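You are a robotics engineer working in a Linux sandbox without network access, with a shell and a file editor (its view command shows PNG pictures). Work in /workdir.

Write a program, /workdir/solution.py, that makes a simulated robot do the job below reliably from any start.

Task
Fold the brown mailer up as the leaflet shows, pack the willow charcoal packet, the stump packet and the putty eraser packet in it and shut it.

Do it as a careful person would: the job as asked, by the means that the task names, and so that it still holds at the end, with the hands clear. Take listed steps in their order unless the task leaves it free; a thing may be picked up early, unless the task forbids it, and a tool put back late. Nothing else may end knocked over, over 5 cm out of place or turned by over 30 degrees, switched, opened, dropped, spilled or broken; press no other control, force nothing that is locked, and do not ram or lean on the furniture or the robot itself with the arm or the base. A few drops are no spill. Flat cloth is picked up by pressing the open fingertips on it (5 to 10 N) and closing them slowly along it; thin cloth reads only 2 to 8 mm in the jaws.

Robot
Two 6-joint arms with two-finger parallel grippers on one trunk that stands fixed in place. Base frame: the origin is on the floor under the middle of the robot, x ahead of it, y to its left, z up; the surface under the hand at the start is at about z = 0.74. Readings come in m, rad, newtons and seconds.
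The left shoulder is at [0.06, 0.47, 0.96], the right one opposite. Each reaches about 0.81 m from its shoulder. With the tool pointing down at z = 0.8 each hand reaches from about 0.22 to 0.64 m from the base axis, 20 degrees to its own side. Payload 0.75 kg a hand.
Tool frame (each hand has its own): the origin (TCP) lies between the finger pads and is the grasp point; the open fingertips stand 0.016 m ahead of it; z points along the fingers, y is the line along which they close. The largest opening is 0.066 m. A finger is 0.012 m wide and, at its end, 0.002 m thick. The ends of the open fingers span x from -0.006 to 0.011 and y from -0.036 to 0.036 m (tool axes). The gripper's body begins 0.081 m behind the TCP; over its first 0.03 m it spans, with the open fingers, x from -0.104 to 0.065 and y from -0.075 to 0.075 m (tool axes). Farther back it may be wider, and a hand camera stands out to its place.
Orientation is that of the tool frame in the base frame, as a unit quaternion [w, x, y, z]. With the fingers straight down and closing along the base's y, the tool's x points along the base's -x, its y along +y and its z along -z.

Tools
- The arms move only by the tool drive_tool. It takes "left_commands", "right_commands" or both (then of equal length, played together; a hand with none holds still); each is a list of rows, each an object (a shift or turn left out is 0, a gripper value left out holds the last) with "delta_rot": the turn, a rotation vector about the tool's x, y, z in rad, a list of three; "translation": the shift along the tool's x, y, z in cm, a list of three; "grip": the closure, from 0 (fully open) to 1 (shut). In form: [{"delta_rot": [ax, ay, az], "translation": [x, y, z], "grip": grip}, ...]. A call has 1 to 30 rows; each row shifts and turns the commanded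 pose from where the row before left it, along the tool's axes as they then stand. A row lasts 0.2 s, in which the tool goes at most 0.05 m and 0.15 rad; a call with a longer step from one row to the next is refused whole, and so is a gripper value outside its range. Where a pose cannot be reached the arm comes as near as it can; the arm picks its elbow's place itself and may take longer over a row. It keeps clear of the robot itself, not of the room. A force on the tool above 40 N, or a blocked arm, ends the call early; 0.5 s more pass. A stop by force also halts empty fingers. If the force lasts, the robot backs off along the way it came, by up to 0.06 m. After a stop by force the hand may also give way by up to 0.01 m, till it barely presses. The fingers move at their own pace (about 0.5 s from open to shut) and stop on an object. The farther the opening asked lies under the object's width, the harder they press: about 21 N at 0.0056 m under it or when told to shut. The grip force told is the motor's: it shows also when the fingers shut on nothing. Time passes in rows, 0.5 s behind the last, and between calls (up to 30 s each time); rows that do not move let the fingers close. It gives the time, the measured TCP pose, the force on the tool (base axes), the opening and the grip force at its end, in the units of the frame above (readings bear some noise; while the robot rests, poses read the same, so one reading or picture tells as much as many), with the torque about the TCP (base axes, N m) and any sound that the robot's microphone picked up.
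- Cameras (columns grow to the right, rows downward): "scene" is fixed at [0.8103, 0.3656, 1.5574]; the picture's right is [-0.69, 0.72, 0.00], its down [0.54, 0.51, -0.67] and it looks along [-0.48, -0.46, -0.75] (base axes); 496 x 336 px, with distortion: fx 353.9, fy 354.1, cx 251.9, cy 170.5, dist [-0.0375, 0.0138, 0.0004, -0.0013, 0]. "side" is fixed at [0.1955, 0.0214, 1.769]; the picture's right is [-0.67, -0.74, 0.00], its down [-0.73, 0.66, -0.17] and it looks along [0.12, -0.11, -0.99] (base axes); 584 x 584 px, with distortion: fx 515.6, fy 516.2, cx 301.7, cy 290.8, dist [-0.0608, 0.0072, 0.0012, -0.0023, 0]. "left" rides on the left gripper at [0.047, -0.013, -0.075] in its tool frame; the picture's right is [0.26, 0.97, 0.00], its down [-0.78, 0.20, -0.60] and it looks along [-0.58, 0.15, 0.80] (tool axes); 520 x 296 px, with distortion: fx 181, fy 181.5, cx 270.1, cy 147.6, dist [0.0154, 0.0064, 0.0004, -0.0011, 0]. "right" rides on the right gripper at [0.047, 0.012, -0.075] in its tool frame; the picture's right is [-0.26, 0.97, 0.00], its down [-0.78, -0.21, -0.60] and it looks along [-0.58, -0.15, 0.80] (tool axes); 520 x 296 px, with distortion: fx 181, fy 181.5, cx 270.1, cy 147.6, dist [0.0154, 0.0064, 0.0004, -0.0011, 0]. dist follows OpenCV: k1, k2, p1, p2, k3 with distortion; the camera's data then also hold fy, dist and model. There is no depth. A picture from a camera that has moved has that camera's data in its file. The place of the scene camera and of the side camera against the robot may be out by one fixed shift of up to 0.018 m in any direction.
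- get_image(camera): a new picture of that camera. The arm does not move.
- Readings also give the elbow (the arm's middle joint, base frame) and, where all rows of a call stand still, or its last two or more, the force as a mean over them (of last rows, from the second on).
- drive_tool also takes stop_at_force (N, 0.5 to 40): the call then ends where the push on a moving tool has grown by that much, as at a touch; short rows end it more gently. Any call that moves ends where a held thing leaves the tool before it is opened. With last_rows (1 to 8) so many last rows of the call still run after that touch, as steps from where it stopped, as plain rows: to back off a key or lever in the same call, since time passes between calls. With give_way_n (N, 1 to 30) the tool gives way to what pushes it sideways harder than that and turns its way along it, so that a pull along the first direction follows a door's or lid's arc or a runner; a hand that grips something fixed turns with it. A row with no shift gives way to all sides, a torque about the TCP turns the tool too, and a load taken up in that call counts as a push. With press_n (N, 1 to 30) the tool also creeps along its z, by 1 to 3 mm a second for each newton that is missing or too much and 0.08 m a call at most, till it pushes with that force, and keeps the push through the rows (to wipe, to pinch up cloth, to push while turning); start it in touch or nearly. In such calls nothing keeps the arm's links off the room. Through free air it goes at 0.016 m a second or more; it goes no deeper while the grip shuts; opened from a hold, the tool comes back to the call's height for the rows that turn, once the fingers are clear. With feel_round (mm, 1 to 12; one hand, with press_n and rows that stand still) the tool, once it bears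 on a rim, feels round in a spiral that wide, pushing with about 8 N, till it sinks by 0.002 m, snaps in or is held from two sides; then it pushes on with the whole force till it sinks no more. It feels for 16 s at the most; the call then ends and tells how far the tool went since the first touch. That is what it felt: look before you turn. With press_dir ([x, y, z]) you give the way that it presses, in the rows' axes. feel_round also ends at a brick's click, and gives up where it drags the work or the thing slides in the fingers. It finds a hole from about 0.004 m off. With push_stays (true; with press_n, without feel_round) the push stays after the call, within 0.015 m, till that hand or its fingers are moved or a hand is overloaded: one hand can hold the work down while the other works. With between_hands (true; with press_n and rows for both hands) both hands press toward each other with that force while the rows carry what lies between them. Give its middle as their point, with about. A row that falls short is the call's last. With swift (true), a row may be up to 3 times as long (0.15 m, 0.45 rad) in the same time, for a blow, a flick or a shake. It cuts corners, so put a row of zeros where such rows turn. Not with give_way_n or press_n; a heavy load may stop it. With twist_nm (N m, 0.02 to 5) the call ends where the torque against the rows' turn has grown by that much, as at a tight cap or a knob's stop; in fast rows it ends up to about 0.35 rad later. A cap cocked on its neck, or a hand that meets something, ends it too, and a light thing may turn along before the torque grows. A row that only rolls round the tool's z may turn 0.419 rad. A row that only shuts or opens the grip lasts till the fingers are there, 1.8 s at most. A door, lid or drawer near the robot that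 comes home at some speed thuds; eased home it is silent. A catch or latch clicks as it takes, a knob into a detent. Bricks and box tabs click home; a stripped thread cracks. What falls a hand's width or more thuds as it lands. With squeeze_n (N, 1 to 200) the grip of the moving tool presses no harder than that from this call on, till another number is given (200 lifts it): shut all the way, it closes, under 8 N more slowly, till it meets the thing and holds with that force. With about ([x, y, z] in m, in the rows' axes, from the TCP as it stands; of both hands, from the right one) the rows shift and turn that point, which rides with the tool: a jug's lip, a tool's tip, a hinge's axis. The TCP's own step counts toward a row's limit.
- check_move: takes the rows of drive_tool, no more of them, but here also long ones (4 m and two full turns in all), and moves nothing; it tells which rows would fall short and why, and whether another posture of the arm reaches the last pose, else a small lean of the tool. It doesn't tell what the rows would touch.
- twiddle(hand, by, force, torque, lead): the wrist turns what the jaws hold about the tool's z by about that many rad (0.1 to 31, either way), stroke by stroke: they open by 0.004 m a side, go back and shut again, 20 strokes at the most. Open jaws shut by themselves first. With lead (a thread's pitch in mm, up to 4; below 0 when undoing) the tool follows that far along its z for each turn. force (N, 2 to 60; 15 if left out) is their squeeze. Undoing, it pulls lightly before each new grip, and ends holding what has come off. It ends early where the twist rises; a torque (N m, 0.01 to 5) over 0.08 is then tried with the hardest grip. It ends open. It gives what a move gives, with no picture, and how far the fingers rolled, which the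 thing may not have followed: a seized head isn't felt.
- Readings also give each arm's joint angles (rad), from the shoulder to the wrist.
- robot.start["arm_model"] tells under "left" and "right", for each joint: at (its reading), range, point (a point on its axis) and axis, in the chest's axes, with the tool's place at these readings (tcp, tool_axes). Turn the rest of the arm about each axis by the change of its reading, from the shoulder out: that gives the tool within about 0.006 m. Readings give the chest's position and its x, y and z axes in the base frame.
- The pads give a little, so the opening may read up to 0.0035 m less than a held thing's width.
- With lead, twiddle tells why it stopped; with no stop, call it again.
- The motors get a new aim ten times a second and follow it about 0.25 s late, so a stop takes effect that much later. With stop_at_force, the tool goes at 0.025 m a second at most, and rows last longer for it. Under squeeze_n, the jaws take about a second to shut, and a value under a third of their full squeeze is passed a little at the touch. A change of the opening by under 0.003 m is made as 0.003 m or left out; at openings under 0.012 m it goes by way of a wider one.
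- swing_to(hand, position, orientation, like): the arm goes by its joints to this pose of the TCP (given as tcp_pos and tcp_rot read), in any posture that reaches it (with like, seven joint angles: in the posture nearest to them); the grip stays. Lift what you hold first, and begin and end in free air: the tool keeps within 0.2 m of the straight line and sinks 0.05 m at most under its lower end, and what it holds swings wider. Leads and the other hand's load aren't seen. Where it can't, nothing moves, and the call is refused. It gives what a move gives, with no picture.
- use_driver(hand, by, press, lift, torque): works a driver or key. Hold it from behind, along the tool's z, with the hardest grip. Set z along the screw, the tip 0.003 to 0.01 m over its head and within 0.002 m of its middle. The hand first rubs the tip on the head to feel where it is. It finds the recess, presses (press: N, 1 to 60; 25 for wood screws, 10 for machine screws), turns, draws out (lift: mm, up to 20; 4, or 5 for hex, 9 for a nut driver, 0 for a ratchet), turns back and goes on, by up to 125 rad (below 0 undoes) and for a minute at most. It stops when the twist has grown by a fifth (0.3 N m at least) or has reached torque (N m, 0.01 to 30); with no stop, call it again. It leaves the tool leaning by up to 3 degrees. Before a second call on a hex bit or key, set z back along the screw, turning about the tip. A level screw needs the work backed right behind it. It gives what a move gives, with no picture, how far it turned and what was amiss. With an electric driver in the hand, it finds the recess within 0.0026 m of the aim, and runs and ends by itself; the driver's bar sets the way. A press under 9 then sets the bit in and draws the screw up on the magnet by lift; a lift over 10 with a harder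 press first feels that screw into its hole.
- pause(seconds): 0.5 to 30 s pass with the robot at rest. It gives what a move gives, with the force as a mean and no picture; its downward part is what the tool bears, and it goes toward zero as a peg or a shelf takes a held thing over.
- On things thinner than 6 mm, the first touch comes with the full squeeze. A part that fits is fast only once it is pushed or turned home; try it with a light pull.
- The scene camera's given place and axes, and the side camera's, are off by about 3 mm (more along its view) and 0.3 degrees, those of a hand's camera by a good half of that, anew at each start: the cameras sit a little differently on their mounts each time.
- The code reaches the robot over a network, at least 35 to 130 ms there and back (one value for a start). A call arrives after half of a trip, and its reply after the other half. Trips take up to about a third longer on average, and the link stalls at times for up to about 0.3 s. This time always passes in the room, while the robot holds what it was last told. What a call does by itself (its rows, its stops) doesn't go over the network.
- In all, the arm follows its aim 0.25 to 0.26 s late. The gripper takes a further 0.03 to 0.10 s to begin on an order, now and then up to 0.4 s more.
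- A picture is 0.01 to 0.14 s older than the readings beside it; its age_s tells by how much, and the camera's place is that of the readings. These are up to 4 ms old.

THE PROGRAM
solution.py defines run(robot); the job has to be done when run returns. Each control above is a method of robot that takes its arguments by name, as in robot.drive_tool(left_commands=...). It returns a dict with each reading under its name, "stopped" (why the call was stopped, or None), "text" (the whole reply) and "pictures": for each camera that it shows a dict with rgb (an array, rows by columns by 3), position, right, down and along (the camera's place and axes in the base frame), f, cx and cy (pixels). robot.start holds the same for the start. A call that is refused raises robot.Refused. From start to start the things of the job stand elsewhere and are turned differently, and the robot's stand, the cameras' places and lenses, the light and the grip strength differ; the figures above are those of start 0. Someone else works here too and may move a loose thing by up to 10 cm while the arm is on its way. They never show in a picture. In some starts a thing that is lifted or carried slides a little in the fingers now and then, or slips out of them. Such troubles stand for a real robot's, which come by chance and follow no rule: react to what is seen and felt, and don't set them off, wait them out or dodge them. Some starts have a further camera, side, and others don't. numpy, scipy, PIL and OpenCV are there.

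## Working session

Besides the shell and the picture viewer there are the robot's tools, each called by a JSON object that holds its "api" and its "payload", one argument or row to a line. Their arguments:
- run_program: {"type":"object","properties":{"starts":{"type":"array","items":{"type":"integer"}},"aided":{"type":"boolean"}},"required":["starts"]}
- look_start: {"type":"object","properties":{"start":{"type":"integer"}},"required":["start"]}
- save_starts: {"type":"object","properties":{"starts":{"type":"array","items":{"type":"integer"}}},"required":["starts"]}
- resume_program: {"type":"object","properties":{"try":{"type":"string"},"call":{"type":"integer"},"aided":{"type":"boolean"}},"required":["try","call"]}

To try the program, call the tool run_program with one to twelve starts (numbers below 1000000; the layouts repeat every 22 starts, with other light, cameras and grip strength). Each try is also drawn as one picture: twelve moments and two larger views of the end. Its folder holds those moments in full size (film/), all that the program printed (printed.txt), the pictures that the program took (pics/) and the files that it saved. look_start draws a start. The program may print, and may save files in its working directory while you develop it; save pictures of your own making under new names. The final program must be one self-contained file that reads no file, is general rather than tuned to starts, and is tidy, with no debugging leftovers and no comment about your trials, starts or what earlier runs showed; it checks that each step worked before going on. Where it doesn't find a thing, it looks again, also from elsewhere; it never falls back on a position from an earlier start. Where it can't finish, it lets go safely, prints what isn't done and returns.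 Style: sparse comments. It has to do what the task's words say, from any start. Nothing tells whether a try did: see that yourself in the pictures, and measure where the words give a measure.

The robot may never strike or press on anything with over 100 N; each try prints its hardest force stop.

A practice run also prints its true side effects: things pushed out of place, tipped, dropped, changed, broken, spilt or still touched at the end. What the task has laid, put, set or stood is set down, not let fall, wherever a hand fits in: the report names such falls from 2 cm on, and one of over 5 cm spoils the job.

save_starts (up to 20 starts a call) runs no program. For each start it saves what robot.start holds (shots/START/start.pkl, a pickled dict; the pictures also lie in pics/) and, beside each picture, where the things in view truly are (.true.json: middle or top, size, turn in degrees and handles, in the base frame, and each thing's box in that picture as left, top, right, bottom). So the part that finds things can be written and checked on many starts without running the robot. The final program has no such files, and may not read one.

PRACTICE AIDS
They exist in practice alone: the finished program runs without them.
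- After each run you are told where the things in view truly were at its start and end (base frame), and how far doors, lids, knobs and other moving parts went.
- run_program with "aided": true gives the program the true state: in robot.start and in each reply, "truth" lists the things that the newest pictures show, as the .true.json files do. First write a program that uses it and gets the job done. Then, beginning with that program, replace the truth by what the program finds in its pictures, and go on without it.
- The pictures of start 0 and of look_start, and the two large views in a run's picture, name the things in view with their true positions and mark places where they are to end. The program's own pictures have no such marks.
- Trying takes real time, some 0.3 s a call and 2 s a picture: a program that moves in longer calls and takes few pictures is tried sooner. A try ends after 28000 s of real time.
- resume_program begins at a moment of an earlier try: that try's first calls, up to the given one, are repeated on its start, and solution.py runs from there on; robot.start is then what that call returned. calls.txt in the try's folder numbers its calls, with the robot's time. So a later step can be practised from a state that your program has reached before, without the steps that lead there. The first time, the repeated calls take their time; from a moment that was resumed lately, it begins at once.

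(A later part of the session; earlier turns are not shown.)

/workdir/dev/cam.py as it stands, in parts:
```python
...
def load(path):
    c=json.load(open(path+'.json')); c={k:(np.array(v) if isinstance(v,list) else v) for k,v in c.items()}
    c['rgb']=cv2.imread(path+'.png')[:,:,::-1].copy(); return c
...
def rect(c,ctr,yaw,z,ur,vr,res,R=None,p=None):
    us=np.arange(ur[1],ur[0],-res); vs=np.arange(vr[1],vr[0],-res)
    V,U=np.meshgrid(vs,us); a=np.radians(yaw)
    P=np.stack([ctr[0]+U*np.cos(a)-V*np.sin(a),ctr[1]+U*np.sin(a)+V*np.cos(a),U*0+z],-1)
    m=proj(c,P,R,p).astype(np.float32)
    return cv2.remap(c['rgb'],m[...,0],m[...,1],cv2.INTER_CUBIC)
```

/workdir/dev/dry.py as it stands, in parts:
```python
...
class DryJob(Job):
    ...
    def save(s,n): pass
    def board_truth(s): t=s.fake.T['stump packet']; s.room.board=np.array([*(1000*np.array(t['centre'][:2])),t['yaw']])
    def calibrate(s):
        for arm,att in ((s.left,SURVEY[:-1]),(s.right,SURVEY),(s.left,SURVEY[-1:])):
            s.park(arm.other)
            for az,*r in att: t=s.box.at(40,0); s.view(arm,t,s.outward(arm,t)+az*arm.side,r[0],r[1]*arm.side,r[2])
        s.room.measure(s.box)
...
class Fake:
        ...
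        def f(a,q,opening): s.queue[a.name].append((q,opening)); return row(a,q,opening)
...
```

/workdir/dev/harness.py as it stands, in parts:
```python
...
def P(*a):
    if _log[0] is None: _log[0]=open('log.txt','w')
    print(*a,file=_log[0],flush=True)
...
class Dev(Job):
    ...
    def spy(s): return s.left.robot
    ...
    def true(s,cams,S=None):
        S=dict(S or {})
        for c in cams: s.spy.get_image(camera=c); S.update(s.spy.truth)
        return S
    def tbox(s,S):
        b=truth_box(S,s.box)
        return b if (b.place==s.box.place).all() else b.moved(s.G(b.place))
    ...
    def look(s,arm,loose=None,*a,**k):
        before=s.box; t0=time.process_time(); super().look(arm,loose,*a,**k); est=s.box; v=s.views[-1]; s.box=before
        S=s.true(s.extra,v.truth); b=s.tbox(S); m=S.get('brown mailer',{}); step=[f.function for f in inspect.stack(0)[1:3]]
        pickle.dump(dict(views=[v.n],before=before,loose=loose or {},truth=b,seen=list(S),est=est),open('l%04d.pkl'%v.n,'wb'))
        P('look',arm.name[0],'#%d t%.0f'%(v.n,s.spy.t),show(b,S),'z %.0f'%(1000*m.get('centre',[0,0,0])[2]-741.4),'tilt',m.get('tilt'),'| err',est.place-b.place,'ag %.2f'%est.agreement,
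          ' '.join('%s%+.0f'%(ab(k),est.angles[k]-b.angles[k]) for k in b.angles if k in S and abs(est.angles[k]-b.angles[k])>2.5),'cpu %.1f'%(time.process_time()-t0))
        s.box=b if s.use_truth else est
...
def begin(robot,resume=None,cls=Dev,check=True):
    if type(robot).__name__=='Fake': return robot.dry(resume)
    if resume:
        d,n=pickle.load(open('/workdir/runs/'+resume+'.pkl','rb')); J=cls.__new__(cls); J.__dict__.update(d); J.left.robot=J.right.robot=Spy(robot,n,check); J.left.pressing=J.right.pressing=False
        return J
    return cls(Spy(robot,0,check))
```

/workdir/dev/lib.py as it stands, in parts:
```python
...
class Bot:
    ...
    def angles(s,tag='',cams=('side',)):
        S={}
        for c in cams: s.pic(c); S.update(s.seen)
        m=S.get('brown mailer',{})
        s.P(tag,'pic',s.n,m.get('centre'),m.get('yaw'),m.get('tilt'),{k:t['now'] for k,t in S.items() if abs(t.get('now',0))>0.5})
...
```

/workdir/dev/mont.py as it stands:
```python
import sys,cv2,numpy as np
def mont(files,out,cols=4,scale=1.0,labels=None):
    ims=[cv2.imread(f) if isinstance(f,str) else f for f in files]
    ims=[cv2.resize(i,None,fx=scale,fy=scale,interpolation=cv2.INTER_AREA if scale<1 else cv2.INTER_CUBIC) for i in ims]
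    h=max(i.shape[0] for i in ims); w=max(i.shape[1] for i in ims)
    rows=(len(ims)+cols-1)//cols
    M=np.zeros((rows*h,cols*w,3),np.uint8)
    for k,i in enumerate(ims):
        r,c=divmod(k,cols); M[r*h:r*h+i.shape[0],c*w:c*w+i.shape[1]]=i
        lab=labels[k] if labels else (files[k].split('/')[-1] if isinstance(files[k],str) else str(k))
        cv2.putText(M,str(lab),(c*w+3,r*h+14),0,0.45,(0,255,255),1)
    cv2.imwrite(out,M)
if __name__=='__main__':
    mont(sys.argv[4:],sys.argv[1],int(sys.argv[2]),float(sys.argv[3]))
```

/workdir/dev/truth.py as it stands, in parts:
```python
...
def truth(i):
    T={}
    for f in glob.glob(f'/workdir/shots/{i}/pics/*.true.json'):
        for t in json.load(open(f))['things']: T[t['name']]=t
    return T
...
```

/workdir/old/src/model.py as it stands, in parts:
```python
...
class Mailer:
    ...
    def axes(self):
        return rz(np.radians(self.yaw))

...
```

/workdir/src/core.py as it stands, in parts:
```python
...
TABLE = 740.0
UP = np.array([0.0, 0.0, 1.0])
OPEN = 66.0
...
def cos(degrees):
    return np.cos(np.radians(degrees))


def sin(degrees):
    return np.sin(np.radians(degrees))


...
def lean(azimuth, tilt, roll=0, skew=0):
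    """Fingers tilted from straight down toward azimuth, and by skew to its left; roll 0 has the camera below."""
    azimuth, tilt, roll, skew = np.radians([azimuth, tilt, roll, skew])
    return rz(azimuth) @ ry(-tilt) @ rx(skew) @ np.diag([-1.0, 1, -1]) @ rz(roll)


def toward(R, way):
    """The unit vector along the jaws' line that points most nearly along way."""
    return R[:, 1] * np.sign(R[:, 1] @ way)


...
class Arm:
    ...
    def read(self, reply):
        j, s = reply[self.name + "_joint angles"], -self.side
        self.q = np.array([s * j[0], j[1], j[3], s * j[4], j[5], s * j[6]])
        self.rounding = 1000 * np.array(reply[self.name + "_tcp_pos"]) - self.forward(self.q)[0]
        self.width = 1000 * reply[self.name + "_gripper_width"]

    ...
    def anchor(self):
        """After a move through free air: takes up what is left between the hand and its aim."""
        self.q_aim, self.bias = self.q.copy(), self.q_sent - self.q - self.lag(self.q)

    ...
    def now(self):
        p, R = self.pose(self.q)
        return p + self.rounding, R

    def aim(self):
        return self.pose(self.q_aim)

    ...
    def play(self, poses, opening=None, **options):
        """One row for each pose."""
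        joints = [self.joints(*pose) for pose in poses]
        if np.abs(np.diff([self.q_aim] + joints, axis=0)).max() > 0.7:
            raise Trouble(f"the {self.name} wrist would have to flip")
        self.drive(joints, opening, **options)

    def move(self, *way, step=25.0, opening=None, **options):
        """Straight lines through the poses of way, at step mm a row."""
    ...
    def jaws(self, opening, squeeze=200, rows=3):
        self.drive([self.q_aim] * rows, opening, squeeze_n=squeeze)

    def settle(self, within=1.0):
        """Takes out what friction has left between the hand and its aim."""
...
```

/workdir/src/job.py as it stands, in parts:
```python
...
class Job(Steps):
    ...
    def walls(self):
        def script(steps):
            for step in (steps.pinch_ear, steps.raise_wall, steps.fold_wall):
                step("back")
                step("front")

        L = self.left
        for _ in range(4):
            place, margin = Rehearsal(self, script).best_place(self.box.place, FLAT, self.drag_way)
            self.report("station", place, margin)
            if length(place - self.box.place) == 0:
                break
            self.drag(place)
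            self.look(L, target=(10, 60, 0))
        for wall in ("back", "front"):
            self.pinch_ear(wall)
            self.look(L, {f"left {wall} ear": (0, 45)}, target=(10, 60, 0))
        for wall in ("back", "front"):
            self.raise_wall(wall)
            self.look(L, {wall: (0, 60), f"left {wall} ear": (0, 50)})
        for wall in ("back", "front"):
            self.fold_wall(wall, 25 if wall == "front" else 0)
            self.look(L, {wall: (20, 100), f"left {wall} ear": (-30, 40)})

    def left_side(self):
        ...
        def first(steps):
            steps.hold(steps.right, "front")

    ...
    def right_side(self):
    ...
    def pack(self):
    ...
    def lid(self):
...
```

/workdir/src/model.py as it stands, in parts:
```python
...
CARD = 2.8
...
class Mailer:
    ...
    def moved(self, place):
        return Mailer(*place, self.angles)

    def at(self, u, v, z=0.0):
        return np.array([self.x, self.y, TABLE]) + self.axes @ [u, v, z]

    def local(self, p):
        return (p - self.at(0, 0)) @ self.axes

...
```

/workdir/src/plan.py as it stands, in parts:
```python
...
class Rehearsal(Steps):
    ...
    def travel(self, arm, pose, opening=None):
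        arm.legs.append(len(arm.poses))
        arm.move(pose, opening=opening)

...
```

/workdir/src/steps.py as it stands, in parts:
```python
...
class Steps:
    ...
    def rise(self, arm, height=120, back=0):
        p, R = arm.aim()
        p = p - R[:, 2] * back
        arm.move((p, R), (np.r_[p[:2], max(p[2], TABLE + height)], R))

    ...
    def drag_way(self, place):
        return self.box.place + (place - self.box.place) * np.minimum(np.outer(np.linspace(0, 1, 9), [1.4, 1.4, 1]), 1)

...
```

```bash
cd /workdir; P=runs/072_start6/pics; python3 dev/mont.py /tmp/m.png 2 1.3 $P/186_left.png $P/187_scene.png $P/212_left.png $P/213_scene.png; ls old old/*
```

```text
old/dry.py
old/harness.py

old:
dry.py
harness.py
src

old/src:
__pycache__
core.py
model.py
steps.py
```

View /tmp/m.png

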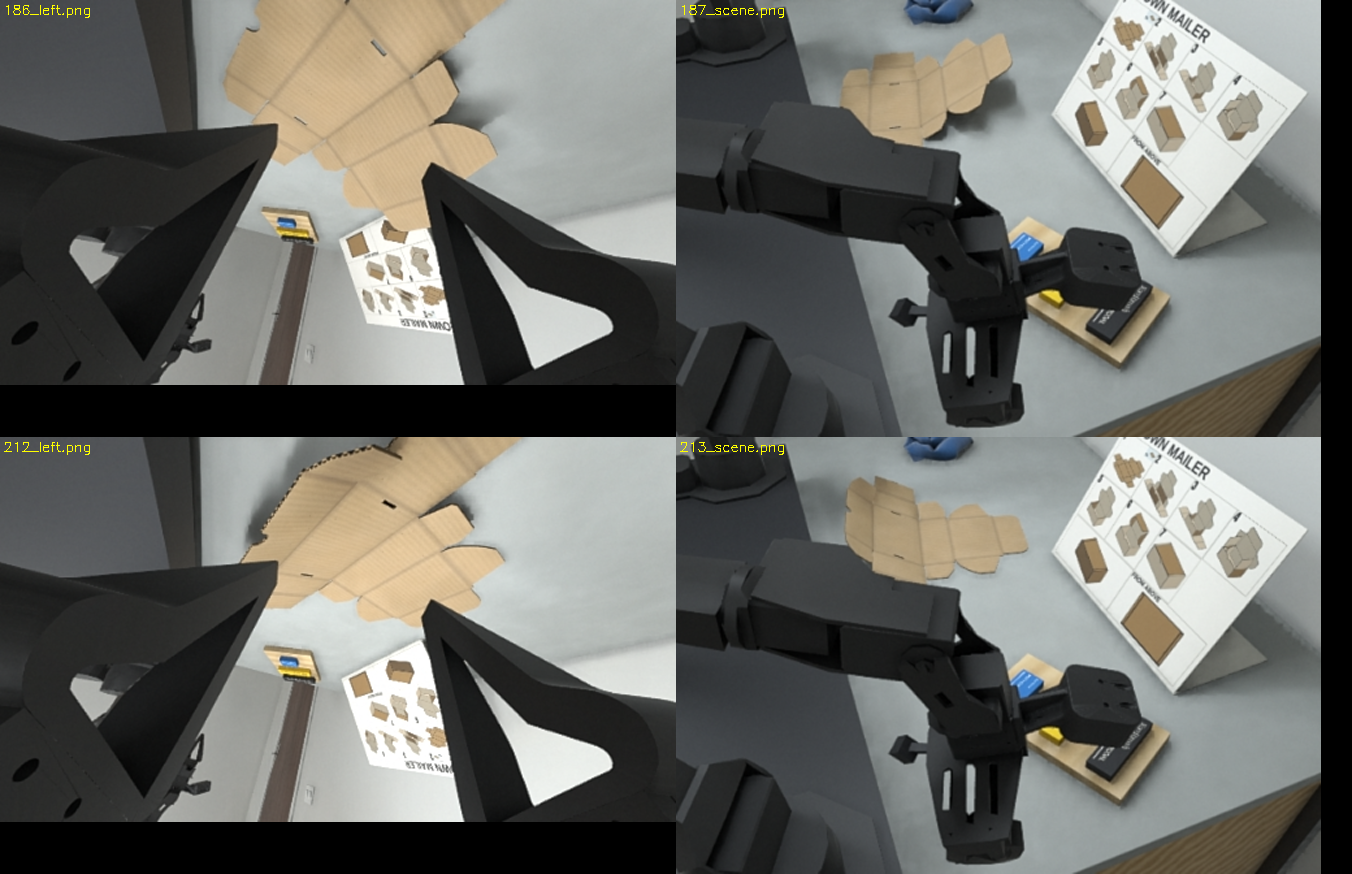

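```bash
cd /workdir; cat dev/cam.py | head -30; cat dev/truth.py; python3 - <<'E'
import sys; sys.path[:0]=['dev','src']
from truth import truth
names=set()
for i in range(22):
    T=truth(i); names|={k for k in T if 'mailer' not in k}
print(names)
E
```

```text
import json,cv2,numpy as np
from scipy.spatial.transform import Rotation as Rot
def load(path):
    c=json.load(open(path+'.json')); c={k:(np.array(v) if isinstance(v,list) else v) for k,v in c.items()}
    c['rgb']=cv2.imread(path+'.png')[:,:,::-1].copy(); return c
def camR(c):
    R=np.array([c['right'],c['down'],c['along']]).T
    u,_,vt=np.linalg.svd(R); return u@vt
def proj(c,P,R=None,p=None):
    R=camR(c) if R is None else R; p=c['position'] if p is None else p
    X=(np.asarray(P)-p)@R; x=X[...,0]/X[...,2]; y=X[...,1]/X[...,2]
    k1,k2,p1,p2,k3=c['dist']; r2=x*x+y*y; s=1+k1*r2+k2*r2*r2+k3*r2**3
    return np.stack([c['f']*(x*s+2*p1*x*y+p2*(r2+2*x*x))+c['cx'],c['fy']*(y*s+p1*(r2+2*y*y)+2*p2*x*y)+c['cy']],-1)
def ray(c,uv,R=None):
    R=camR(c) if R is None else R
    K=np.array([[c['f'],0,c['cx']],[0,c['fy'],c['cy']],[0,0,1]])
    n=cv2.undistortPoints(np.array(uv,float).reshape(-1,1,2),K,np.array(c['dist'],float)).reshape(-1,2)
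    return np.c_[n,np.ones(len(n))]@R.T
def onplane(c,uv,z,R=None,p=None):
    d=ray(c,uv,R); p=c['position'] if p is None else p
    return p+d*((z-p[2])/d[:,2])[:,None]
def rect(c,ctr,yaw,z,ur,vr,res,R=None,p=None):
    us=np.arange(ur[1],ur[0],-res); vs=np.arange(vr[1],vr[0],-res)
    V,U=np.meshgrid(vs,us); a=np.radians(yaw)
    P=np.stack([ctr[0]+U*np.cos(a)-V*np.sin(a),ctr[1]+U*np.sin(a)+V*np.cos(a),U*0+z],-1)
    m=proj(c,P,R,p).astype(np.float32)
    return cv2.remap(c['rgb'],m[...,0],m[...,1],cv2.INTER_CUBIC)
import json,glob,pickle,numpy as np
def truth(i):
    T={}
    for f in glob.glob(f'/workdir/shots/{i}/pics/*.true.json'):
        for t in json.load(open(f))['things']: T[t['name']]=t
    return T
def start(i): return pickle.load(open(f'/workdir/shots/{i}/start.pkl','rb'))
{'willow charcoal packet', 'goods board', 'putty eraser packet', 'stump packet'}
```

```bash
cd /workdir; python3 - <<'E'
import sys,os; sys.path[:0]=['dev','src']
from cam import *; from mont import mont
ims=[]
for i in range(22):
    c=load(f'shots/{i}/pics/000_scene'); r=rect(c,(0,0),0,0.74,(0.1,0.95),(-0.9,0.9),0.005)[:,:,::-1].copy()
    for y in (-0.6,-0.4,0.4,0.6): cv2.line(r,(int((0.9-y)/0.005),0),(int((0.9-y)/0.005),8),(0,0,255),1)
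    ims.append(r)
mont(ims,'/tmp/m.png',4,1.0)
E
```

```text
(no output)
```

View /tmp/m.png

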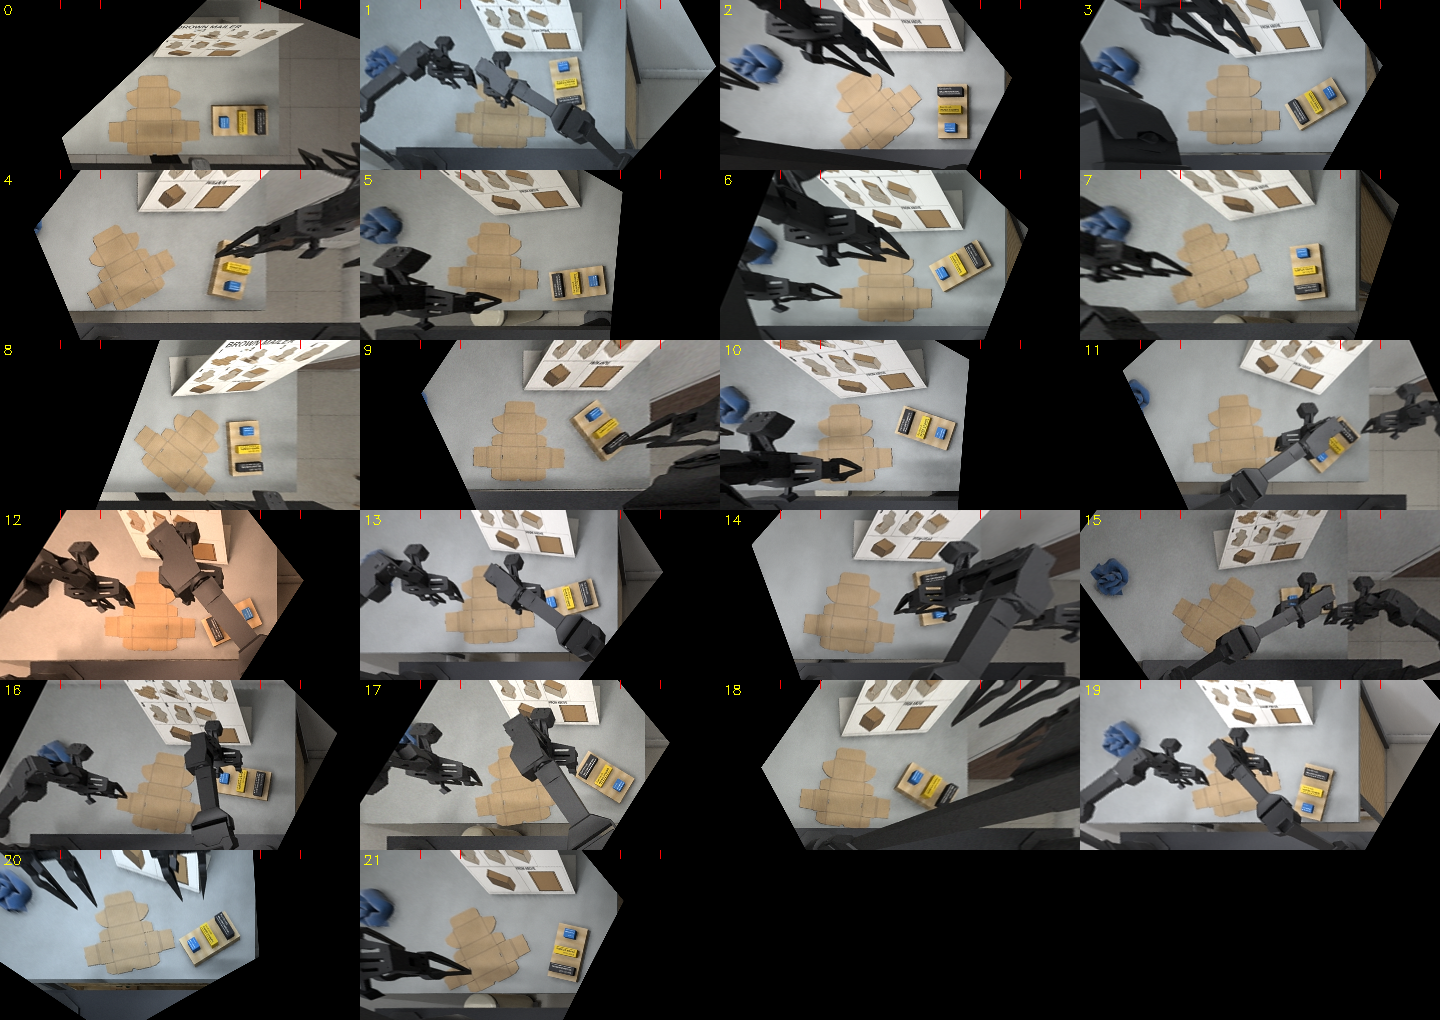

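```bash
cd /workdir
python3 - <<'E'
s=open('src/job.py').read()
s=s.replace('''            self.look(L, {wall: (0, 60), f"left {wall} ear": (0, 50)})
        for wall in ("back", "front"):
''','''            self.look(L, {wall: (0, 60), f"left {wall} ear": (0, 50)})
''')
s=s.replace('''            for step in (steps.pinch_ear, steps.raise_wall, steps.fold_wall):
                step("back")
                step("front")
''','''            for wall in ("back", "front"):
                for step in (steps.pinch_ear, steps.raise_wall, steps.fold_wall):
                    step(wall)
''')
open('src/job.py','w').write(s)
s=open('dev/harness.py').read()
s+='''
def guarded(f):
    import traceback
    def run(robot):
        try: f(robot)
        except Exception as e:
            if type(robot).__name__=='Fake': raise
            P('ENDED',type(e).__name__,e,[f'{t.name}:{t.lineno}' for t in traceback.extract_tb(e.__traceback__)][2:])
    return run
'''
open('dev/harness.py','w').write(s)
E
cat > solution.py <<'E'
import sys; sys.path.insert(0,'/workdir/dev')
from harness import *
@guarded
def run(robot):
    J=begin(robot); J.calibrate(); J.board_truth(); J.save('a')
    J.walls(); J.save('b'); J.left_side(); J.save('c'); J.right_side(); J.save('d'); J.pack(); J.save('e'); J.lid()
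E
python3 dev/dry.py 6,12
```

```text
start 6
[348 292 -14] 14 ; [348 292 -14] 14 ; [390 148   0] 15 ; [390 148   0] 15 ; [390 148   0] 25 ; [390 148   0] 25 ; [390 148   0] 15 ; [376 112   0] 16 ; [376 112   0] 15 ; [376 112   0] 14 ; [376 112   0] 19 ; [376 112   0] 25 ; [376  94  -7] 18 ; willow 10 ; stump 10 ; putty  10 ; [376  94  -7] 20
    195 pack/pick | room -12 [ 443. -273.  762.]
    time 1049
start 12
[362 256 -14] 14 ; [362 256 -14] 14 ; [390 148   0] 15 ; [390 148   0] 25 ; [390 148   0] 25 ; [390 148   0] 15 ; [390 148   0] 13 ; [390 148   0] 22 ; [404 112  14] 16 ; [376 112   0] 19 ; [376 112   0] 25 ; [376  94  -7] 18 ; willow 10 ; stump 10 ; putty  10 ; [376  94  -7] 15
    195 pack/pick | room -12 [ 356. -207.  762.]
    time 1032
```

{"api": "run_program", "payload": {
  "starts": [6,12],
  "aided": true
}}

```text
start 6: the program ran to its end; ended at 266 s after 232 calls; force stops 0; side effects: none; picture: runs/073_start6/film.png
truly, at the start (base frame, m): brown mailer middle [0.311, 0.045, 0.741], turned -90.0 degrees; willow charcoal packet middle [0.506, -0.397, 0.766], turned -151.0 degrees; brown mailer inside top [0.315, 0.045, 0.743], turned -90.0 degrees; stump packet middle [0.464, -0.323, 0.766], turned -151.0 degrees; putty eraser packet middle [0.422, -0.249, 0.766], turned -151.0 degrees; brown mailer front wall middle [0.229, 0.045, 0.741], turned to 0.0 degrees (shut 90.0, open 0.0); brown mailer right front ear middle [0.23, -0.063, 0.741], turned to -0.0 degrees (shut 90.0, open 0.0); brown mailer right outer wall middle [0.311, -0.075, 0.741], turned to -0.0 degrees (shut 90.0, open 0.0); brown mailer right wall top middle [0.311, -0.11, 0.741], turned to -0.0 degrees (shut 90.0, open 0.0); brown mailer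 back wall middle [0.395, 0.044, 0.741], turned to -0.0 degrees (shut 90.0, open 0.0); brown mailer right back ear middle [0.393, -0.063, 0.741], turned to 0.0 degrees (shut 90.0, open 0.0); brown mailer right inner wall middle [0.311, -0.144, 0.741], turned to -0.0 degrees (shut 90.0, open 0.0); brown mailer left front ear middle [0.23, 0.152, 0.741], turned to -0.0 degrees (shut 90.0, open 0.0); brown mailer left outer wall middle [0.311, 0.165, 0.741], turned to -0.0 degrees (shut 90.0, open 0.0); brown mailer left back ear middle [0.393, 0.152, 0.741], turned to 0.0 degrees (shut 90.0, open 0.0); brown mailer lid middle [0.476, 0.044, 0.741], turned to -0.0 degrees (shut 90.0, open 0.0)
truly, at the end (base frame, m): brown mailer middle [0.341, 0.267, 0.742], turned -103.0 degrees; willow charcoal packet middle [0.506, -0.397, 0.766], turned -151.0 degrees; brown mailer inside top [0.345, 0.266, 0.743], turned -103.0 degrees; stump packet middle [0.464, -0.323, 0.766], turned -151.0 degrees; putty eraser packet middle [0.422, -0.249, 0.766], turned -151.0 degrees; brown mailer left front ear middle [0.285, 0.39, 0.742], turned to 0.1 degrees (shut 90.0, open 0.0); brown mailer left wall top middle [0.376, 0.418, 0.742], turned to -0.0 degrees (shut 90.0, open 0.0); brown mailer left inner wall middle [0.383, 0.451, 0.742], turned to 0.0 degrees (shut 90.0, open 0.0); brown mailer left outer wall middle [0.368, 0.384, 0.742], turned to 0.1 degrees (shut 90.0, open 0.0); brown mailer front wall middle [0.26, 0.285, 0.742], turned to 0.0 degrees (shut 90.0, open 0.0); brown mailer left back ear middle [0.444, 0.353, 0.742], turned to 0.1 degrees (shut 90.0, open 0.0); brown mailer back wall middle [0.422, 0.248, 0.742], turned to -0.0 degrees (shut 90.0, open 0.0);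 brown mailer left lid wing middle [0.523, 0.327, 0.742], turned to 0.1 degrees (shut 90.0, open 0.0); brown mailer right front ear middle [0.237, 0.18, 0.742], turned to 0.0 degrees (shut 90.0, open 0.0); brown mailer right outer wall middle [0.314, 0.15, 0.742], turned to 0.0 degrees (shut 90.0, open 0.0); brown mailer lid middle [0.501, 0.23, 0.741], turned to 0.0 degrees (shut 90.0, open 0.0)
truly, parts that move: brown mailer front wall turns from 90 (shut) to 0 (open) degrees: 0 at the start, 0 to 0 on the way, 0 at the end; brown mailer right front ear turns from 90 (shut) to 0 (open) degrees: -0 at the start, -0 to -0 on the way, 0 at the end; brown mailer right outer wall turns from 90 (shut) to 0 (open) degrees: -0 at the start, -0 to -0 on the way, 0 at the end; brown mailer right wall top turns from 90 (shut) to 0 (open) degrees: -0 at the start, -0 to -0 on the way, 0 at the end; brown mailer back wall turns from 90 (shut) to 0 (open) degrees: -0 at the start, -0 to -0 on the way, -0 at the end; brown mailer right back ear turns from 90 (shut) to 0 (open) degrees: 0 at the start, 0 to 0 on the way, 0 at the end; brown mailer right inner wall turns from 90 (shut) to 0 (open) degrees: -0 at the start, -0 to -0 on the way, -0 at the end; brown mailer left front ear turns from 90 (shut) to 0 (open) degrees: -0 at the start, -0 to 0.1 on the way, 0.1 at the end

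start 12: the program ran to its end; ended at 113 s after 87 calls; force stops 1, the hardest at 40 N; side effects: mailer is still touched; picture: runs/073_start12/film.png
truly, at the start (base frame, m): brown mailer middle [0.353, 0.142, 0.741], turned -91.0 degrees; willow charcoal packet middle [0.337, -0.182, 0.766], turned 25.0 degrees; brown mailer inside top [0.357, 0.142, 0.743], turned -91.0 degrees; stump packet middle [0.372, -0.26, 0.766], turned 25.0 degrees; putty eraser packet middle [0.408, -0.337, 0.766], turned 25.0 degrees; brown mailer right outer wall middle [0.35, 0.022, 0.741], turned to -0.0 degrees (shut 90.0, open 0.0); brown mailer right wall top middle [0.35, -0.013, 0.741], turned to -0.0 degrees (shut 90.0, open 0.0); brown mailer right front ear middle [0.269, 0.037, 0.741], turned to -0.0 degrees (shut 90.0, open 0.0); brown mailer right back ear middle [0.432, 0.033, 0.741], turned to 0.0 degrees (shut 90.0, open 0.0); brown mailer right inner wall middle [0.349, -0.046, 0.741], turned to -0.0 degrees (shut 90.0, open 0.0); brown mailer front wall middle [0.27, 0.144, 0.741], turned to 0.0 degrees (shut 90.0, open 0.0); brown mailer back wall middle [0.436, 0.14, 0.741], turned to -0.0 degrees (shut 90.0, open 0.0); brown mailer right lid wing middle [0.515, 0.038, 0.741], turned to 0.0 degrees (shut 90.0, open 0.0); goods board middle [0.372, -0.26, 0.749], turned 25.0 degrees; brown mailer lid middle [0.518, 0.139, 0.741], turned to -0.0 degrees (shut 90.0, open 0.0); brown mailer left outer wall middle [0.356, 0.262, 0.741], turned to -0.0 degrees (shut 90.0, open 0.0)
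truly, at the end (base frame, m): brown mailer middle [0.365, 0.237, 0.741], turned -98.0 degrees; willow charcoal packet middle [0.337, -0.182, 0.766], turned 25.0 degrees; brown mailer inside top [0.369, 0.236, 0.743], turned -98.0 degrees; stump packet middle [0.372, -0.26, 0.766], turned 25.0 degrees; putty eraser packet middle [0.408, -0.337, 0.766], turned 25.0 degrees; brown mailer back wall middle [0.448, 0.225, 0.742], turned to 0.0 degrees (shut 90.0, open 0.0); brown mailer front wall middle [0.283, 0.248, 0.742], turned to 0.0 degrees (shut 90.0, open 0.0); brown mailer left outer wall middle [0.381, 0.355, 0.742], turned to 0.0 degrees (shut 90.0, open 0.0); brown mailer right outer wall middle [0.349, 0.118, 0.742], turned to 0.0 degrees (shut 90.0, open 0.0); brown mailer left back ear middle [0.46, 0.332, 0.742], turned to 0.0 degrees (shut 90.0, open 0.0); brown mailer right back ear middle [0.432, 0.119, 0.742], turned to 0.0 degrees (shut 90.0, open 0.0); brown mailer left front ear middle [0.299, 0.354, 0.742], turned to 0.0 degrees (shut 90.0, open 0.0); brown mailer right front ear middle [0.27, 0.141, 0.742], turned to 0.0 degrees (shut 90.0, open 0.0); brown mailer left wall top middle [0.386, 0.39, 0.742], turned to 0.0 degrees (shut 90.0, open 0.0); brown mailer right wall top middle [0.345, 0.083, 0.742], turned to -0.0 degrees (shut 90.0, open 0.0); brown mailer lid middle [0.528, 0.215, 0.742], turned to -0.0 degrees (shut 90.0, open 0.0)
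truly, parts that move: brown mailer right outer wall turns from 90 (shut) to 0 (open) degrees: -0 at the start, -0 to -0 on the way, 0 at the end; brown mailer right wall top turns from 90 (shut) to 0 (open) degrees: -0 at the start, -0 to -0 on the way, -0 at the end; brown mailer right front ear turns from 90 (shut) to 0 (open) degrees: -0 at the start, -0 to -0 on the way, 0 at the end; brown mailer right back ear turns from 90 (shut) to 0 (open) degrees: 0 at the start, 0 to 0 on the way, 0 at the end; brown mailer right inner wall turns from 90 (shut) to 0 (open) degrees: -0 at the start, -0 to -0 on the way, -0 at the end; brown mailer front wall turns from 90 (shut) to 0 (open) degrees: 0 at the start, 0 to 0 on the way, 0 at the end; brown mailer back wall turns from 90 (shut) to 0 (open) degrees: -0 at the start, -0 to -0 on the way, 0 at the end; brown mailer right lid wing turns from 90 (shut) to 0 (open) degrees: 0 at the start, 0 to 0 on the way, 0 at the end
```

```bash
cd /workdir; for d in $(ls -d runs/*_start* | tail -2); do echo $d; grep -v "^survey\|^    down\|^    squeezed\|^    45" $d/log.txt | cut -c1-220; done
```

```text
runs/073_start12
CAL err 0.31 box [357.5 143.2  -1.1] true [353.3 142.2  -1.3] left [ 0.9  0.1 -0.2 -1.2  0.2 -1.3] [ 0.9 -1.   0.6] [ 2.6  0.6 -1.2] right [-0.6  0.2 -0.2  1.  -0.2  0.2] [-0.9  1.   0.5] [ 1.2  0.6 -2.1]
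SAVED a call 53
station [362. 256. -14.] 14.86
look l #74 t102 (368 238 -7.6)  z 1 tilt 0 | err [-1.1 -0.8  0.2] ag 0.85  cpu 0.3
station [362. 256. -14.] 14.86
  call 87 ['stopped in row 7 (left hand): the force on the tool passed its limit at 40 N (the readings are from after the stop); the commanded pose is now the measured one']
ENDED Trouble the left arm was held up: stopped in row 7 (left hand): the force on the tool passed its limit at 40 N (the readings are from after the stop); the commanded pose is now the measured one ['walls:115', 'drag:
runs/073_start6
CAL err 0.48 box [319.2  38.3  -0.7] true [311.2  44.8  -0.2] left [-0.6  0.4 -0.6  0.1 -3.2 -2.6] [-0.9 -3.4 -1.4] [ 2.5 -2.  -1.1] right [ 0.2  0.5 -0.4 -4.8  1.2 -1.3] [ 0.9  3.4 -0.7] [ 1.2  0.7 -2.7]
SAVED a call 53
station [348. 274. -14.] 12.08
look l #72 t104 (348 244 -13.7)  z 1 tilt 0 | err [ 0.3 -0.3 -0. ] ag 0.83  cpu 0.3
station [348. 274. -14.] 12.08
look l #88 t121 (351 267 -14.8)  z 1 tilt 0 | err [ 0.  -0.2 -0.3] ag 0.86  cpu 0.2
station [351.  266.9 -14.8] 11.54
look l #113 t146 (350 264 -15.0)  z 1 tilt 0 | err [ 0.1 -0.5  0. ] ag 0.85  cpu 0.4
look l #138 t172 (351 260 -13.5)  z 1 tilt 0 | err [ 0.4 -0.3 -0. ] ag 0.85 Lfe+9 cpu 0.4
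    ear held #152 (351 260 -13.5)  | l at [ 79.4 100.1  21.2] err [-0.6 -2.   1.8] w 0.0
    wall up #155 (351 260 -13.5)  | l at [ 37.7 103.2  30.9] err [-2.1  1.2 -1.5] w 0.0
look l #164 t196 (351 260 -13.5)  z 1 tilt 0 | err [-0.5  0.4 -0.2] ag 0.85  cpu 0.8
    over #186 (351 260 -13.5)  | l at [ 29.7 109.   28.6] err [4.4 3.7 2.4] w 0.0
look l #195 t236 (351 260 -13.5)  z 1 tilt 0 | err [ 0.2  0.3 -0.2] ag 0.86 Lbe-5 cpu 0.8
    ear held #209 (351 260 -13.5)  | l at [-78.  102.3  20.8] err [0.  0.4 1.4] w 0.0
    wall up #212 (351 260 -13.5)  | l at [-60.5 100.6  31.7] err [-2.3 -1.4 -0.5] w 0.0
look l #221 t258 (351 260 -13.5)  z 1 tilt 0 | err [ 0.6 -0.  -0.2] ag 0.84 Lfe+22 cpu 0.7
  CHECK 225 left hand would fall short: row 3 (row 3: the arm would meet the robot's body; short by 0.004 m and 0.017 rad; another posture of the arm reaches the last pose)
  call 226 ['the left wrist leant on something, up to 27 N']
  CHECK 227 left hand would fall short: row 1 (row 1: the arm would meet the robot's body; short by 0.01 m and 0.017 rad; no clear posture reaches the last pose from here; it does with the tool turned by [-0.209, -0.07, 
  call 228 ['the left wrist leant on something, up to 31 N', 'hardest press of base, trunk or arm so far: 31 N']
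  CHECK 229 left hand would fall short: row 1 (row 1: the arm would meet the robot's body; short by 0.012 m and 0.017 rad; no clear posture reaches the last pose from here; it does with the tool turned by [-0.209, -0.07,
  call 230 ['the left wrist leant on something, up to 31 N', 'hardest press of base, trunk or arm so far: 31 N']
  CHECK 231 left hand would fall short: row 1 (row 1: the arm would meet the robot's body; short by 0.012 m and 0.035 rad; no clear posture reaches the last pose from here; it does with the tool turned by [-0.209, -0.07,
  call 232 ['the left wrist leant on something, up to 28 N', 'hardest press of base, trunk or arm so far: 31 N']
ENDED Trouble the left arm cannot reach [296. 407. 761.] ['walls:123', 'fold_wall:122', 'move:228', 'play:215', 'joints:173']
```

```bash
cd /workdir; grep "^    down\|^    squeezed\|^    45" runs/073_start6/log.txt | cut -c1-200; sed -n 60,90p runs/073_start12/calls.txt | cut -c1-200; head -c 600 runs/073_start6/calls.txt; grep -n "pinch_ear" -A32 old/src/steps.py | head -50
```

```text
    down #96 (351 267 -14.9)  tips [ 76.  138.1   0.4] [76.3 72.3  4.5] w 65.9 err [0.1 0.6 0.6] F [-8.8, 1.7, 4.7]
    squeezed #103 (350 265 -15.4)  tips [ 78.3 133.1  -1.5] [79.2 91.9  1.1] w 41.3 err [3.6 4.8 2.8] F [-8.1, 2.6, 8.7]
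    45 #106 (351 267 -15.0)  tips [ 78.1 103.4  17.4] [ 78.1 103.4  17.4] w 0.0 err [-1.2  1.6  0.3] F [-3.1, 2.7, 3.3]
    down #121 (350 264 -15.0)  tips [-76.3 138.1  -0.3] [-75.8  72.4   3.6] w 65.9 err [-0.   0.7 -0.2] F [2.2, -0.3, 5.7]
    squeezed #128 (351 261 -14.1)  tips [-75.9 133.6  -1.2] [-75.8  92.    1.6] w 41.7 err [-0.2  3.9  3.1] F [-5.1, 6.7, 26.5]
    45 #131 (349 265 -14.6)  tips [-79.5 104.2  17.7] [-79.6  97.5  11.1] w 9.4 err [-5.   0.2 -2.6] F [-3.9, 5.5, 4.1]
60 86.6 s check_move
61 87.6 s drive_tool
62 87.7 s check_move
63 88.7 s drive_tool
64 88.7 s check_move
65 91.0 s drive_tool
66 91.1 s check_move
67 95.5 s drive_tool
68 95.6 s check_move
69 97.2 s drive_tool
70 97.3 s check_move
71 99.1 s drive_tool
72 99.2 s check_move
73 101.8 s drive_tool
74 101.9 s get_image
75 102.2 s get_image
76 102.9 s check_move
77 105.7 s drive_tool
78 105.8 s check_move
79 107.2 s drive_tool
80 107.3 s check_move
81 108.3 s drive_tool
82 108.4 s check_move
83 109.4 s drive_tool
84 109.5 s check_move
85 110.5 s drive_tool
86 110.6 s check_move
87 112.8 s drive_tool
1 0.1 s check_move
2 2.3 s drive_tool
3 2.4 s check_move
4 4.2 s drive_tool
5 4.3 s get_image
6 4.9 s check_move
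7 9.3 s drive_tool
8 9.4 s get_image
9 9.7 s check_move
10 16.1 s drive_tool
11 16.2 s check_move
12 19.4 s drive_tool
13 19.5 s get_image
14 19.8 s check_move
15 25.4 s drive_tool
16 25.4 s get_image
17 25.8 s check_move
18 28.1 s drive_tool
19 28.2 s get_image
20 28.6 s check_move
21 30.4 s drive_tool
22 30.5 s get_image
23 30.8 s check_move
24 35.6 s drive_tool
25 35.7 s check_move
26 40.7 s drive_tool
27 40.8 s get_image
28 41.2 s check_move
29 45.0 s drive_tool
30 45.1 s get_im51:    def pinch_ear(self, wall, depth=6, tilt=3.6):
52-        """Starts the fold of a left ear that lies flat: one fingertip at its edge, the other on top by its crease."""
53-        arm, rig, box = self.left, self.rig, self.box
54-        u, inward = 76 if wall == "back" else -76, -box.axes()[:, 1]
55-        R = box.lean(-90, tilt, -90)
56-        p = box.at(u, 137.5) + toward(R, inward) * OPEN / 2
57-        rig.swing(arm, (p + UP * 70, R), opening=OPEN)
58-        arm.pressing = True
59-        rig.move(arm, (p + UP * 25, R), (p + UP * 8, R), step=9)
60-        arm.anchor()
61-        rig.move(arm, (p - UP * 0.2, R), step=3)
62-        self.tips("down")
63-        rig.jaws(arm, 50, rows=1)
64-        self.tips("50")
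65-        rig.move(arm, (p - UP * depth, R), step=3)
66-        rig.jaws(arm, 0, squeeze=7, rows=1)
67-        self.tips("squeezed")
68-        width, tip = arm.width, arm.now()[0] + toward(R, inward) * arm.width / 2
69-        tip[2] = TABLE + CARD - depth
70-
71-        def turned(a, lift=0):
72-            R = box.lean(-90, -a, -90)
73-            return tip + (48 - width) * (UP * sin(a) + inward * (1 - cos(a))) + UP * lift - toward(R, inward) * width / 2, R
74-
75-        rig.move(arm, *[turned(a) for a in (-2, 0, 2, *range(5, 46, 5))])
76-        self.tips("45")
77-        arm.pressing = False
78-        rig.jaws(arm, 60, rows=1)
79-        rig.move(arm, turned(38, 16), turned(15, 45), turned(0, 90), step=15)
80-        self.expect({f"left {wall} ear": 17})
81-
82-    def raise_wall(self, wall):
83-        """Takes the wall's left ear by its faces and turns the wall up with it."""
```

```bash
cd /workdir
cat > dev/study.py <<'E'
from harness import *
def refresh(J,cam='left'):
    S=J.true((cam,))
    if 'brown mailer' not in S or len(S)<6: S=J.true(('scene',),S)
    J.box=J.tbox(S); return S
def drag(J,place,depth,step):
    arm,box=J.left,J.box; way=[box.moved(s) for s in J.drag_way(np.array(place,float))]; R=box.lean(0,0); stop=''
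    J.travel(arm,(box.at(0,0,60),R),OPEN); arm.move((box.at(0,0,12),R)); arm.settle()
    try:
        arm.move((box.at(0,0,CARD-depth),R),step=3); F0=J.spy.last['left_contact_force']
        arm.move(*[(m.at(0,0,CARD-depth),m.lean(0,0)) for m in way[2::2]],step=step)
    except Trouble: stop='STOP'
    F=J.spy.last['left_contact_force']; e=arm.now()[0]-arm.aim()[0]
    p,R=arm.aim(); arm.move((np.r_[p[:2],TABLE+15],R),step=5); J.rise(arm,100); refresh(J)
    P('drag',depth,step,'want',np.array(place)-box.place,'got',J.box.place-box.place,'hand err',e,'F',F0,F,stop)
def trial(J,wall,tilt,w0=58,gap=3.5,depth=5,squeeze=7,rate=1.0,top=7,pre=None):
    arm,box=J.left,J.box; ear=f'left {wall} ear'
    u,inward=76 if wall=='back' else -76,-box.axes[:,1]; R=box.lean(-90,tilt,-90); out=''
    p=box.at(u,133+gap)+toward(R,inward)*w0/2
    J.travel(arm,(p+UP*30,R),w0); arm.pressing=True
    try:
        arm.move((p+UP*8,R),step=9); arm.anchor(); arm.move((p+UP*0.5,R),step=3)
        if pre: arm.jaws(pre,rows=1)
        arm.move((p-UP*depth,R),step=3)
        arm.jaws(0,squeeze=squeeze,rows=1); F=J.spy.last['left_contact_force']
        width=arm.width; pn,Rn=arm.now(); tip=pn+toward(R,inward)*width/2; real=np.degrees(np.arcsin(toward(Rn,inward)[2])); out+=f'w {width:.1f} tilt {real:.1f} z {tip[2]-TABLE:.1f} F {F[2]:.0f}'
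        tip[2]=TABLE+CARD-depth
        def turned(a,lift=0):
            R=box.lean(-90,-a,-90)
            return tip+(48-width)*(UP*sin(a)+inward*(1-cos(a)))+UP*lift-toward(R,inward)*width/2,R
        arm.play([turned(a) for a in np.arange(-tilt+rate,top-2.8,rate)])
        S=J.true(('left',)); a=S[ear]['now'] if ear in S else J.true(('scene',)).get(ear,{}).get('now',np.nan)
        out+=f' -> w {arm.width:.1f} tilt {np.degrees(np.arcsin(toward(arm.now()[1],inward)[2])):.1f} ear {a:.1f}'
    except Trouble as e: out+=' STOP'
    arm.pressing=False; p,R=arm.aim(); arm.move((p+UP*2,R),opening=60); arm.move((np.r_[p[:2],TABLE+70],box.lean(-90,0,-90)),step=15); refresh(J)
    P(wall[0],'tilt',tilt,'d',depth,'sq',squeeze,'rate',rate,'pre',pre,'|',out,'| moved',J.box.local(box.at(0,0))[:2],'rest %.1f'%J.box.angles[ear])
E
cat > solution.py <<'E'
import sys; sys.path.insert(0,'/workdir/dev')
from study import *
@guarded
def run(robot):
    J=begin(robot,'073_start6/a',check=False)
    drag(J,(350,170,-7),8,20); drag(J,(350,290,-14),5,20); drag(J,(360,190,0),8,8); drag(J,(350,290,-14),8,35)
    for k,(depth,squeeze) in enumerate(((5,7),(2,4),(8,7),(5,12))):
        if J.box.y<255: drag(J,(350,300,-14),8,20)
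        for tilt in (1.2,2.0,2.8,3.6):
            for wall in ('back','front'): trial(J,wall,tilt,depth=depth,squeeze=squeeze)
E
```

```text
(no output)
```

{"api": "resume_program", "payload": {
  "try": "073_start6",
  "call": 53,
  "aided": true
}}

```text
start 6: the program ran to its end; ended at 617 s after 362 calls; force stops 5, the hardest at 52 N; side effects: none; picture: runs/074_start6/film.png
truly, at the start (base frame, m): brown mailer middle [0.311, 0.045, 0.741], turned -90.0 degrees; willow charcoal packet middle [0.506, -0.397, 0.766], turned -151.0 degrees; brown mailer inside top [0.315, 0.045, 0.743], turned -90.0 degrees; stump packet middle [0.464, -0.323, 0.766], turned -151.0 degrees; putty eraser packet middle [0.422, -0.249, 0.766], turned -151.0 degrees; brown mailer front wall middle [0.229, 0.045, 0.741], turned to 0.0 degrees (shut 90.0, open 0.0); brown mailer right front ear middle [0.23, -0.063, 0.741], turned to -0.0 degrees (shut 90.0, open 0.0); brown mailer right outer wall middle [0.311, -0.075, 0.741], turned to -0.0 degrees (shut 90.0, open 0.0); brown mailer right wall top middle [0.311, -0.11, 0.741], turned to -0.0 degrees (shut 90.0, open 0.0); brown mailer back wall middle [0.395, 0.044, 0.741], turned to -0.0 degrees (shut 90.0, open 0.0); brown mailer right back ear middle [0.393, -0.063, 0.741], turned to 0.0 degrees (shut 90.0, open 0.0); brown mailer right inner wall middle [0.311, -0.144, 0.741], turned to -0.0 degrees (shut 90.0, open 0.0); brown mailer left front ear middle [0.23, 0.152, 0.741], turned to -0.0 degrees (shut 90.0, open 0.0); brown mailer left outer wall middle [0.311, 0.165, 0.741], turned to -0.0 degrees (shut 90.0, open 0.0); brown mailer left back ear middle [0.393, 0.152, 0.741],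 turned to 0.0 degrees (shut 90.0, open 0.0); brown mailer lid middle [0.476, 0.044, 0.741], turned to -0.0 degrees (shut 90.0, open 0.0)
truly, at the end (base frame, m): brown mailer middle [0.344, 0.283, 0.742], turned -121.0 degrees; willow charcoal packet middle [0.506, -0.397, 0.766], turned -151.0 degrees; brown mailer inside top [0.347, 0.281, 0.743], turned -121.0 degrees; stump packet middle [0.464, -0.323, 0.766], turned -151.0 degrees; putty eraser packet middle [0.422, -0.249, 0.766], turned -151.0 degrees; brown mailer left front ear middle [0.329, 0.417, 0.742], turned to 0.0 degrees (shut 90.0, open 0.0); brown mailer left outer wall middle [0.405, 0.386, 0.742], turned to 0.0 degrees (shut 90.0, open 0.0); brown mailer left wall top middle [0.423, 0.416, 0.742], turned to -0.0 degrees (shut 90.0, open 0.0); brown mailer left inner wall middle [0.441, 0.445, 0.742], turned to 0.0 degrees (shut 90.0, open 0.0); brown mailer front wall middle [0.273, 0.325, 0.742], turned to 0.0 degrees (shut 90.0, open 0.0); brown mailer left back ear middle [0.469, 0.333, 0.742], turned to 0.0 degrees (shut 90.0, open 0.0); brown mailer back wall middle [0.415, 0.24, 0.742], turned to -0.0 degrees (shut 90.0, open 0.0); brown mailer right front ear middle [0.219, 0.232, 0.742], turned to 0.0 degrees (shut 90.0, open 0.0); brown mailer left lid wing middle [0.536, 0.285, 0.742], turned to 0.2 degrees (shut 90.0, open 0.0); brown mailer right outer wall middle [0.282, 0.18, 0.742], turned to -0.0 degrees (shut 90.0, open 0.0); brown mailer lid middle [0.485, 0.199, 0.741], turned to 0.0 degrees (shut 90.0, open 0.0)
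truly, parts that move: brown mailer front wall turns from 90 (shut) to 0 (open) degrees: 0 at the start, 0 to 0.1 on the way, 0 at the end; brown mailer right front ear turns from 90 (shut) to 0 (open) degrees: -0 at the start, -0 to -0 on the way, 0 at the end; brown mailer right outer wall turns from 90 (shut) to 0 (open) degrees: -0 at the start, -0 to -0 on the way, -0 at the end; brown mailer right wall top turns from 90 (shut) to 0 (open) degrees: -0 at the start, -0 to -0 on the way, -0 at the end; brown mailer back wall turns from 90 (shut) to 0 (open) degrees: -0 at the start, -0 to -0 on the way, -0 at the end; brown mailer right back ear turns from 90 (shut) to 0 (open) degrees: 0 at the start, 0 to 0 on the way, 0 at the end; brown mailer right inner wall turns from 90 (shut) to 0 (open) degrees: -0 at the start, -0 to -0 on the way, -0 at the end; brown mailer left front ear turns from 90 (shut) to 0 (open) degrees: -0 at the start, -0 to 8.1 on the way, 0 at the end
```

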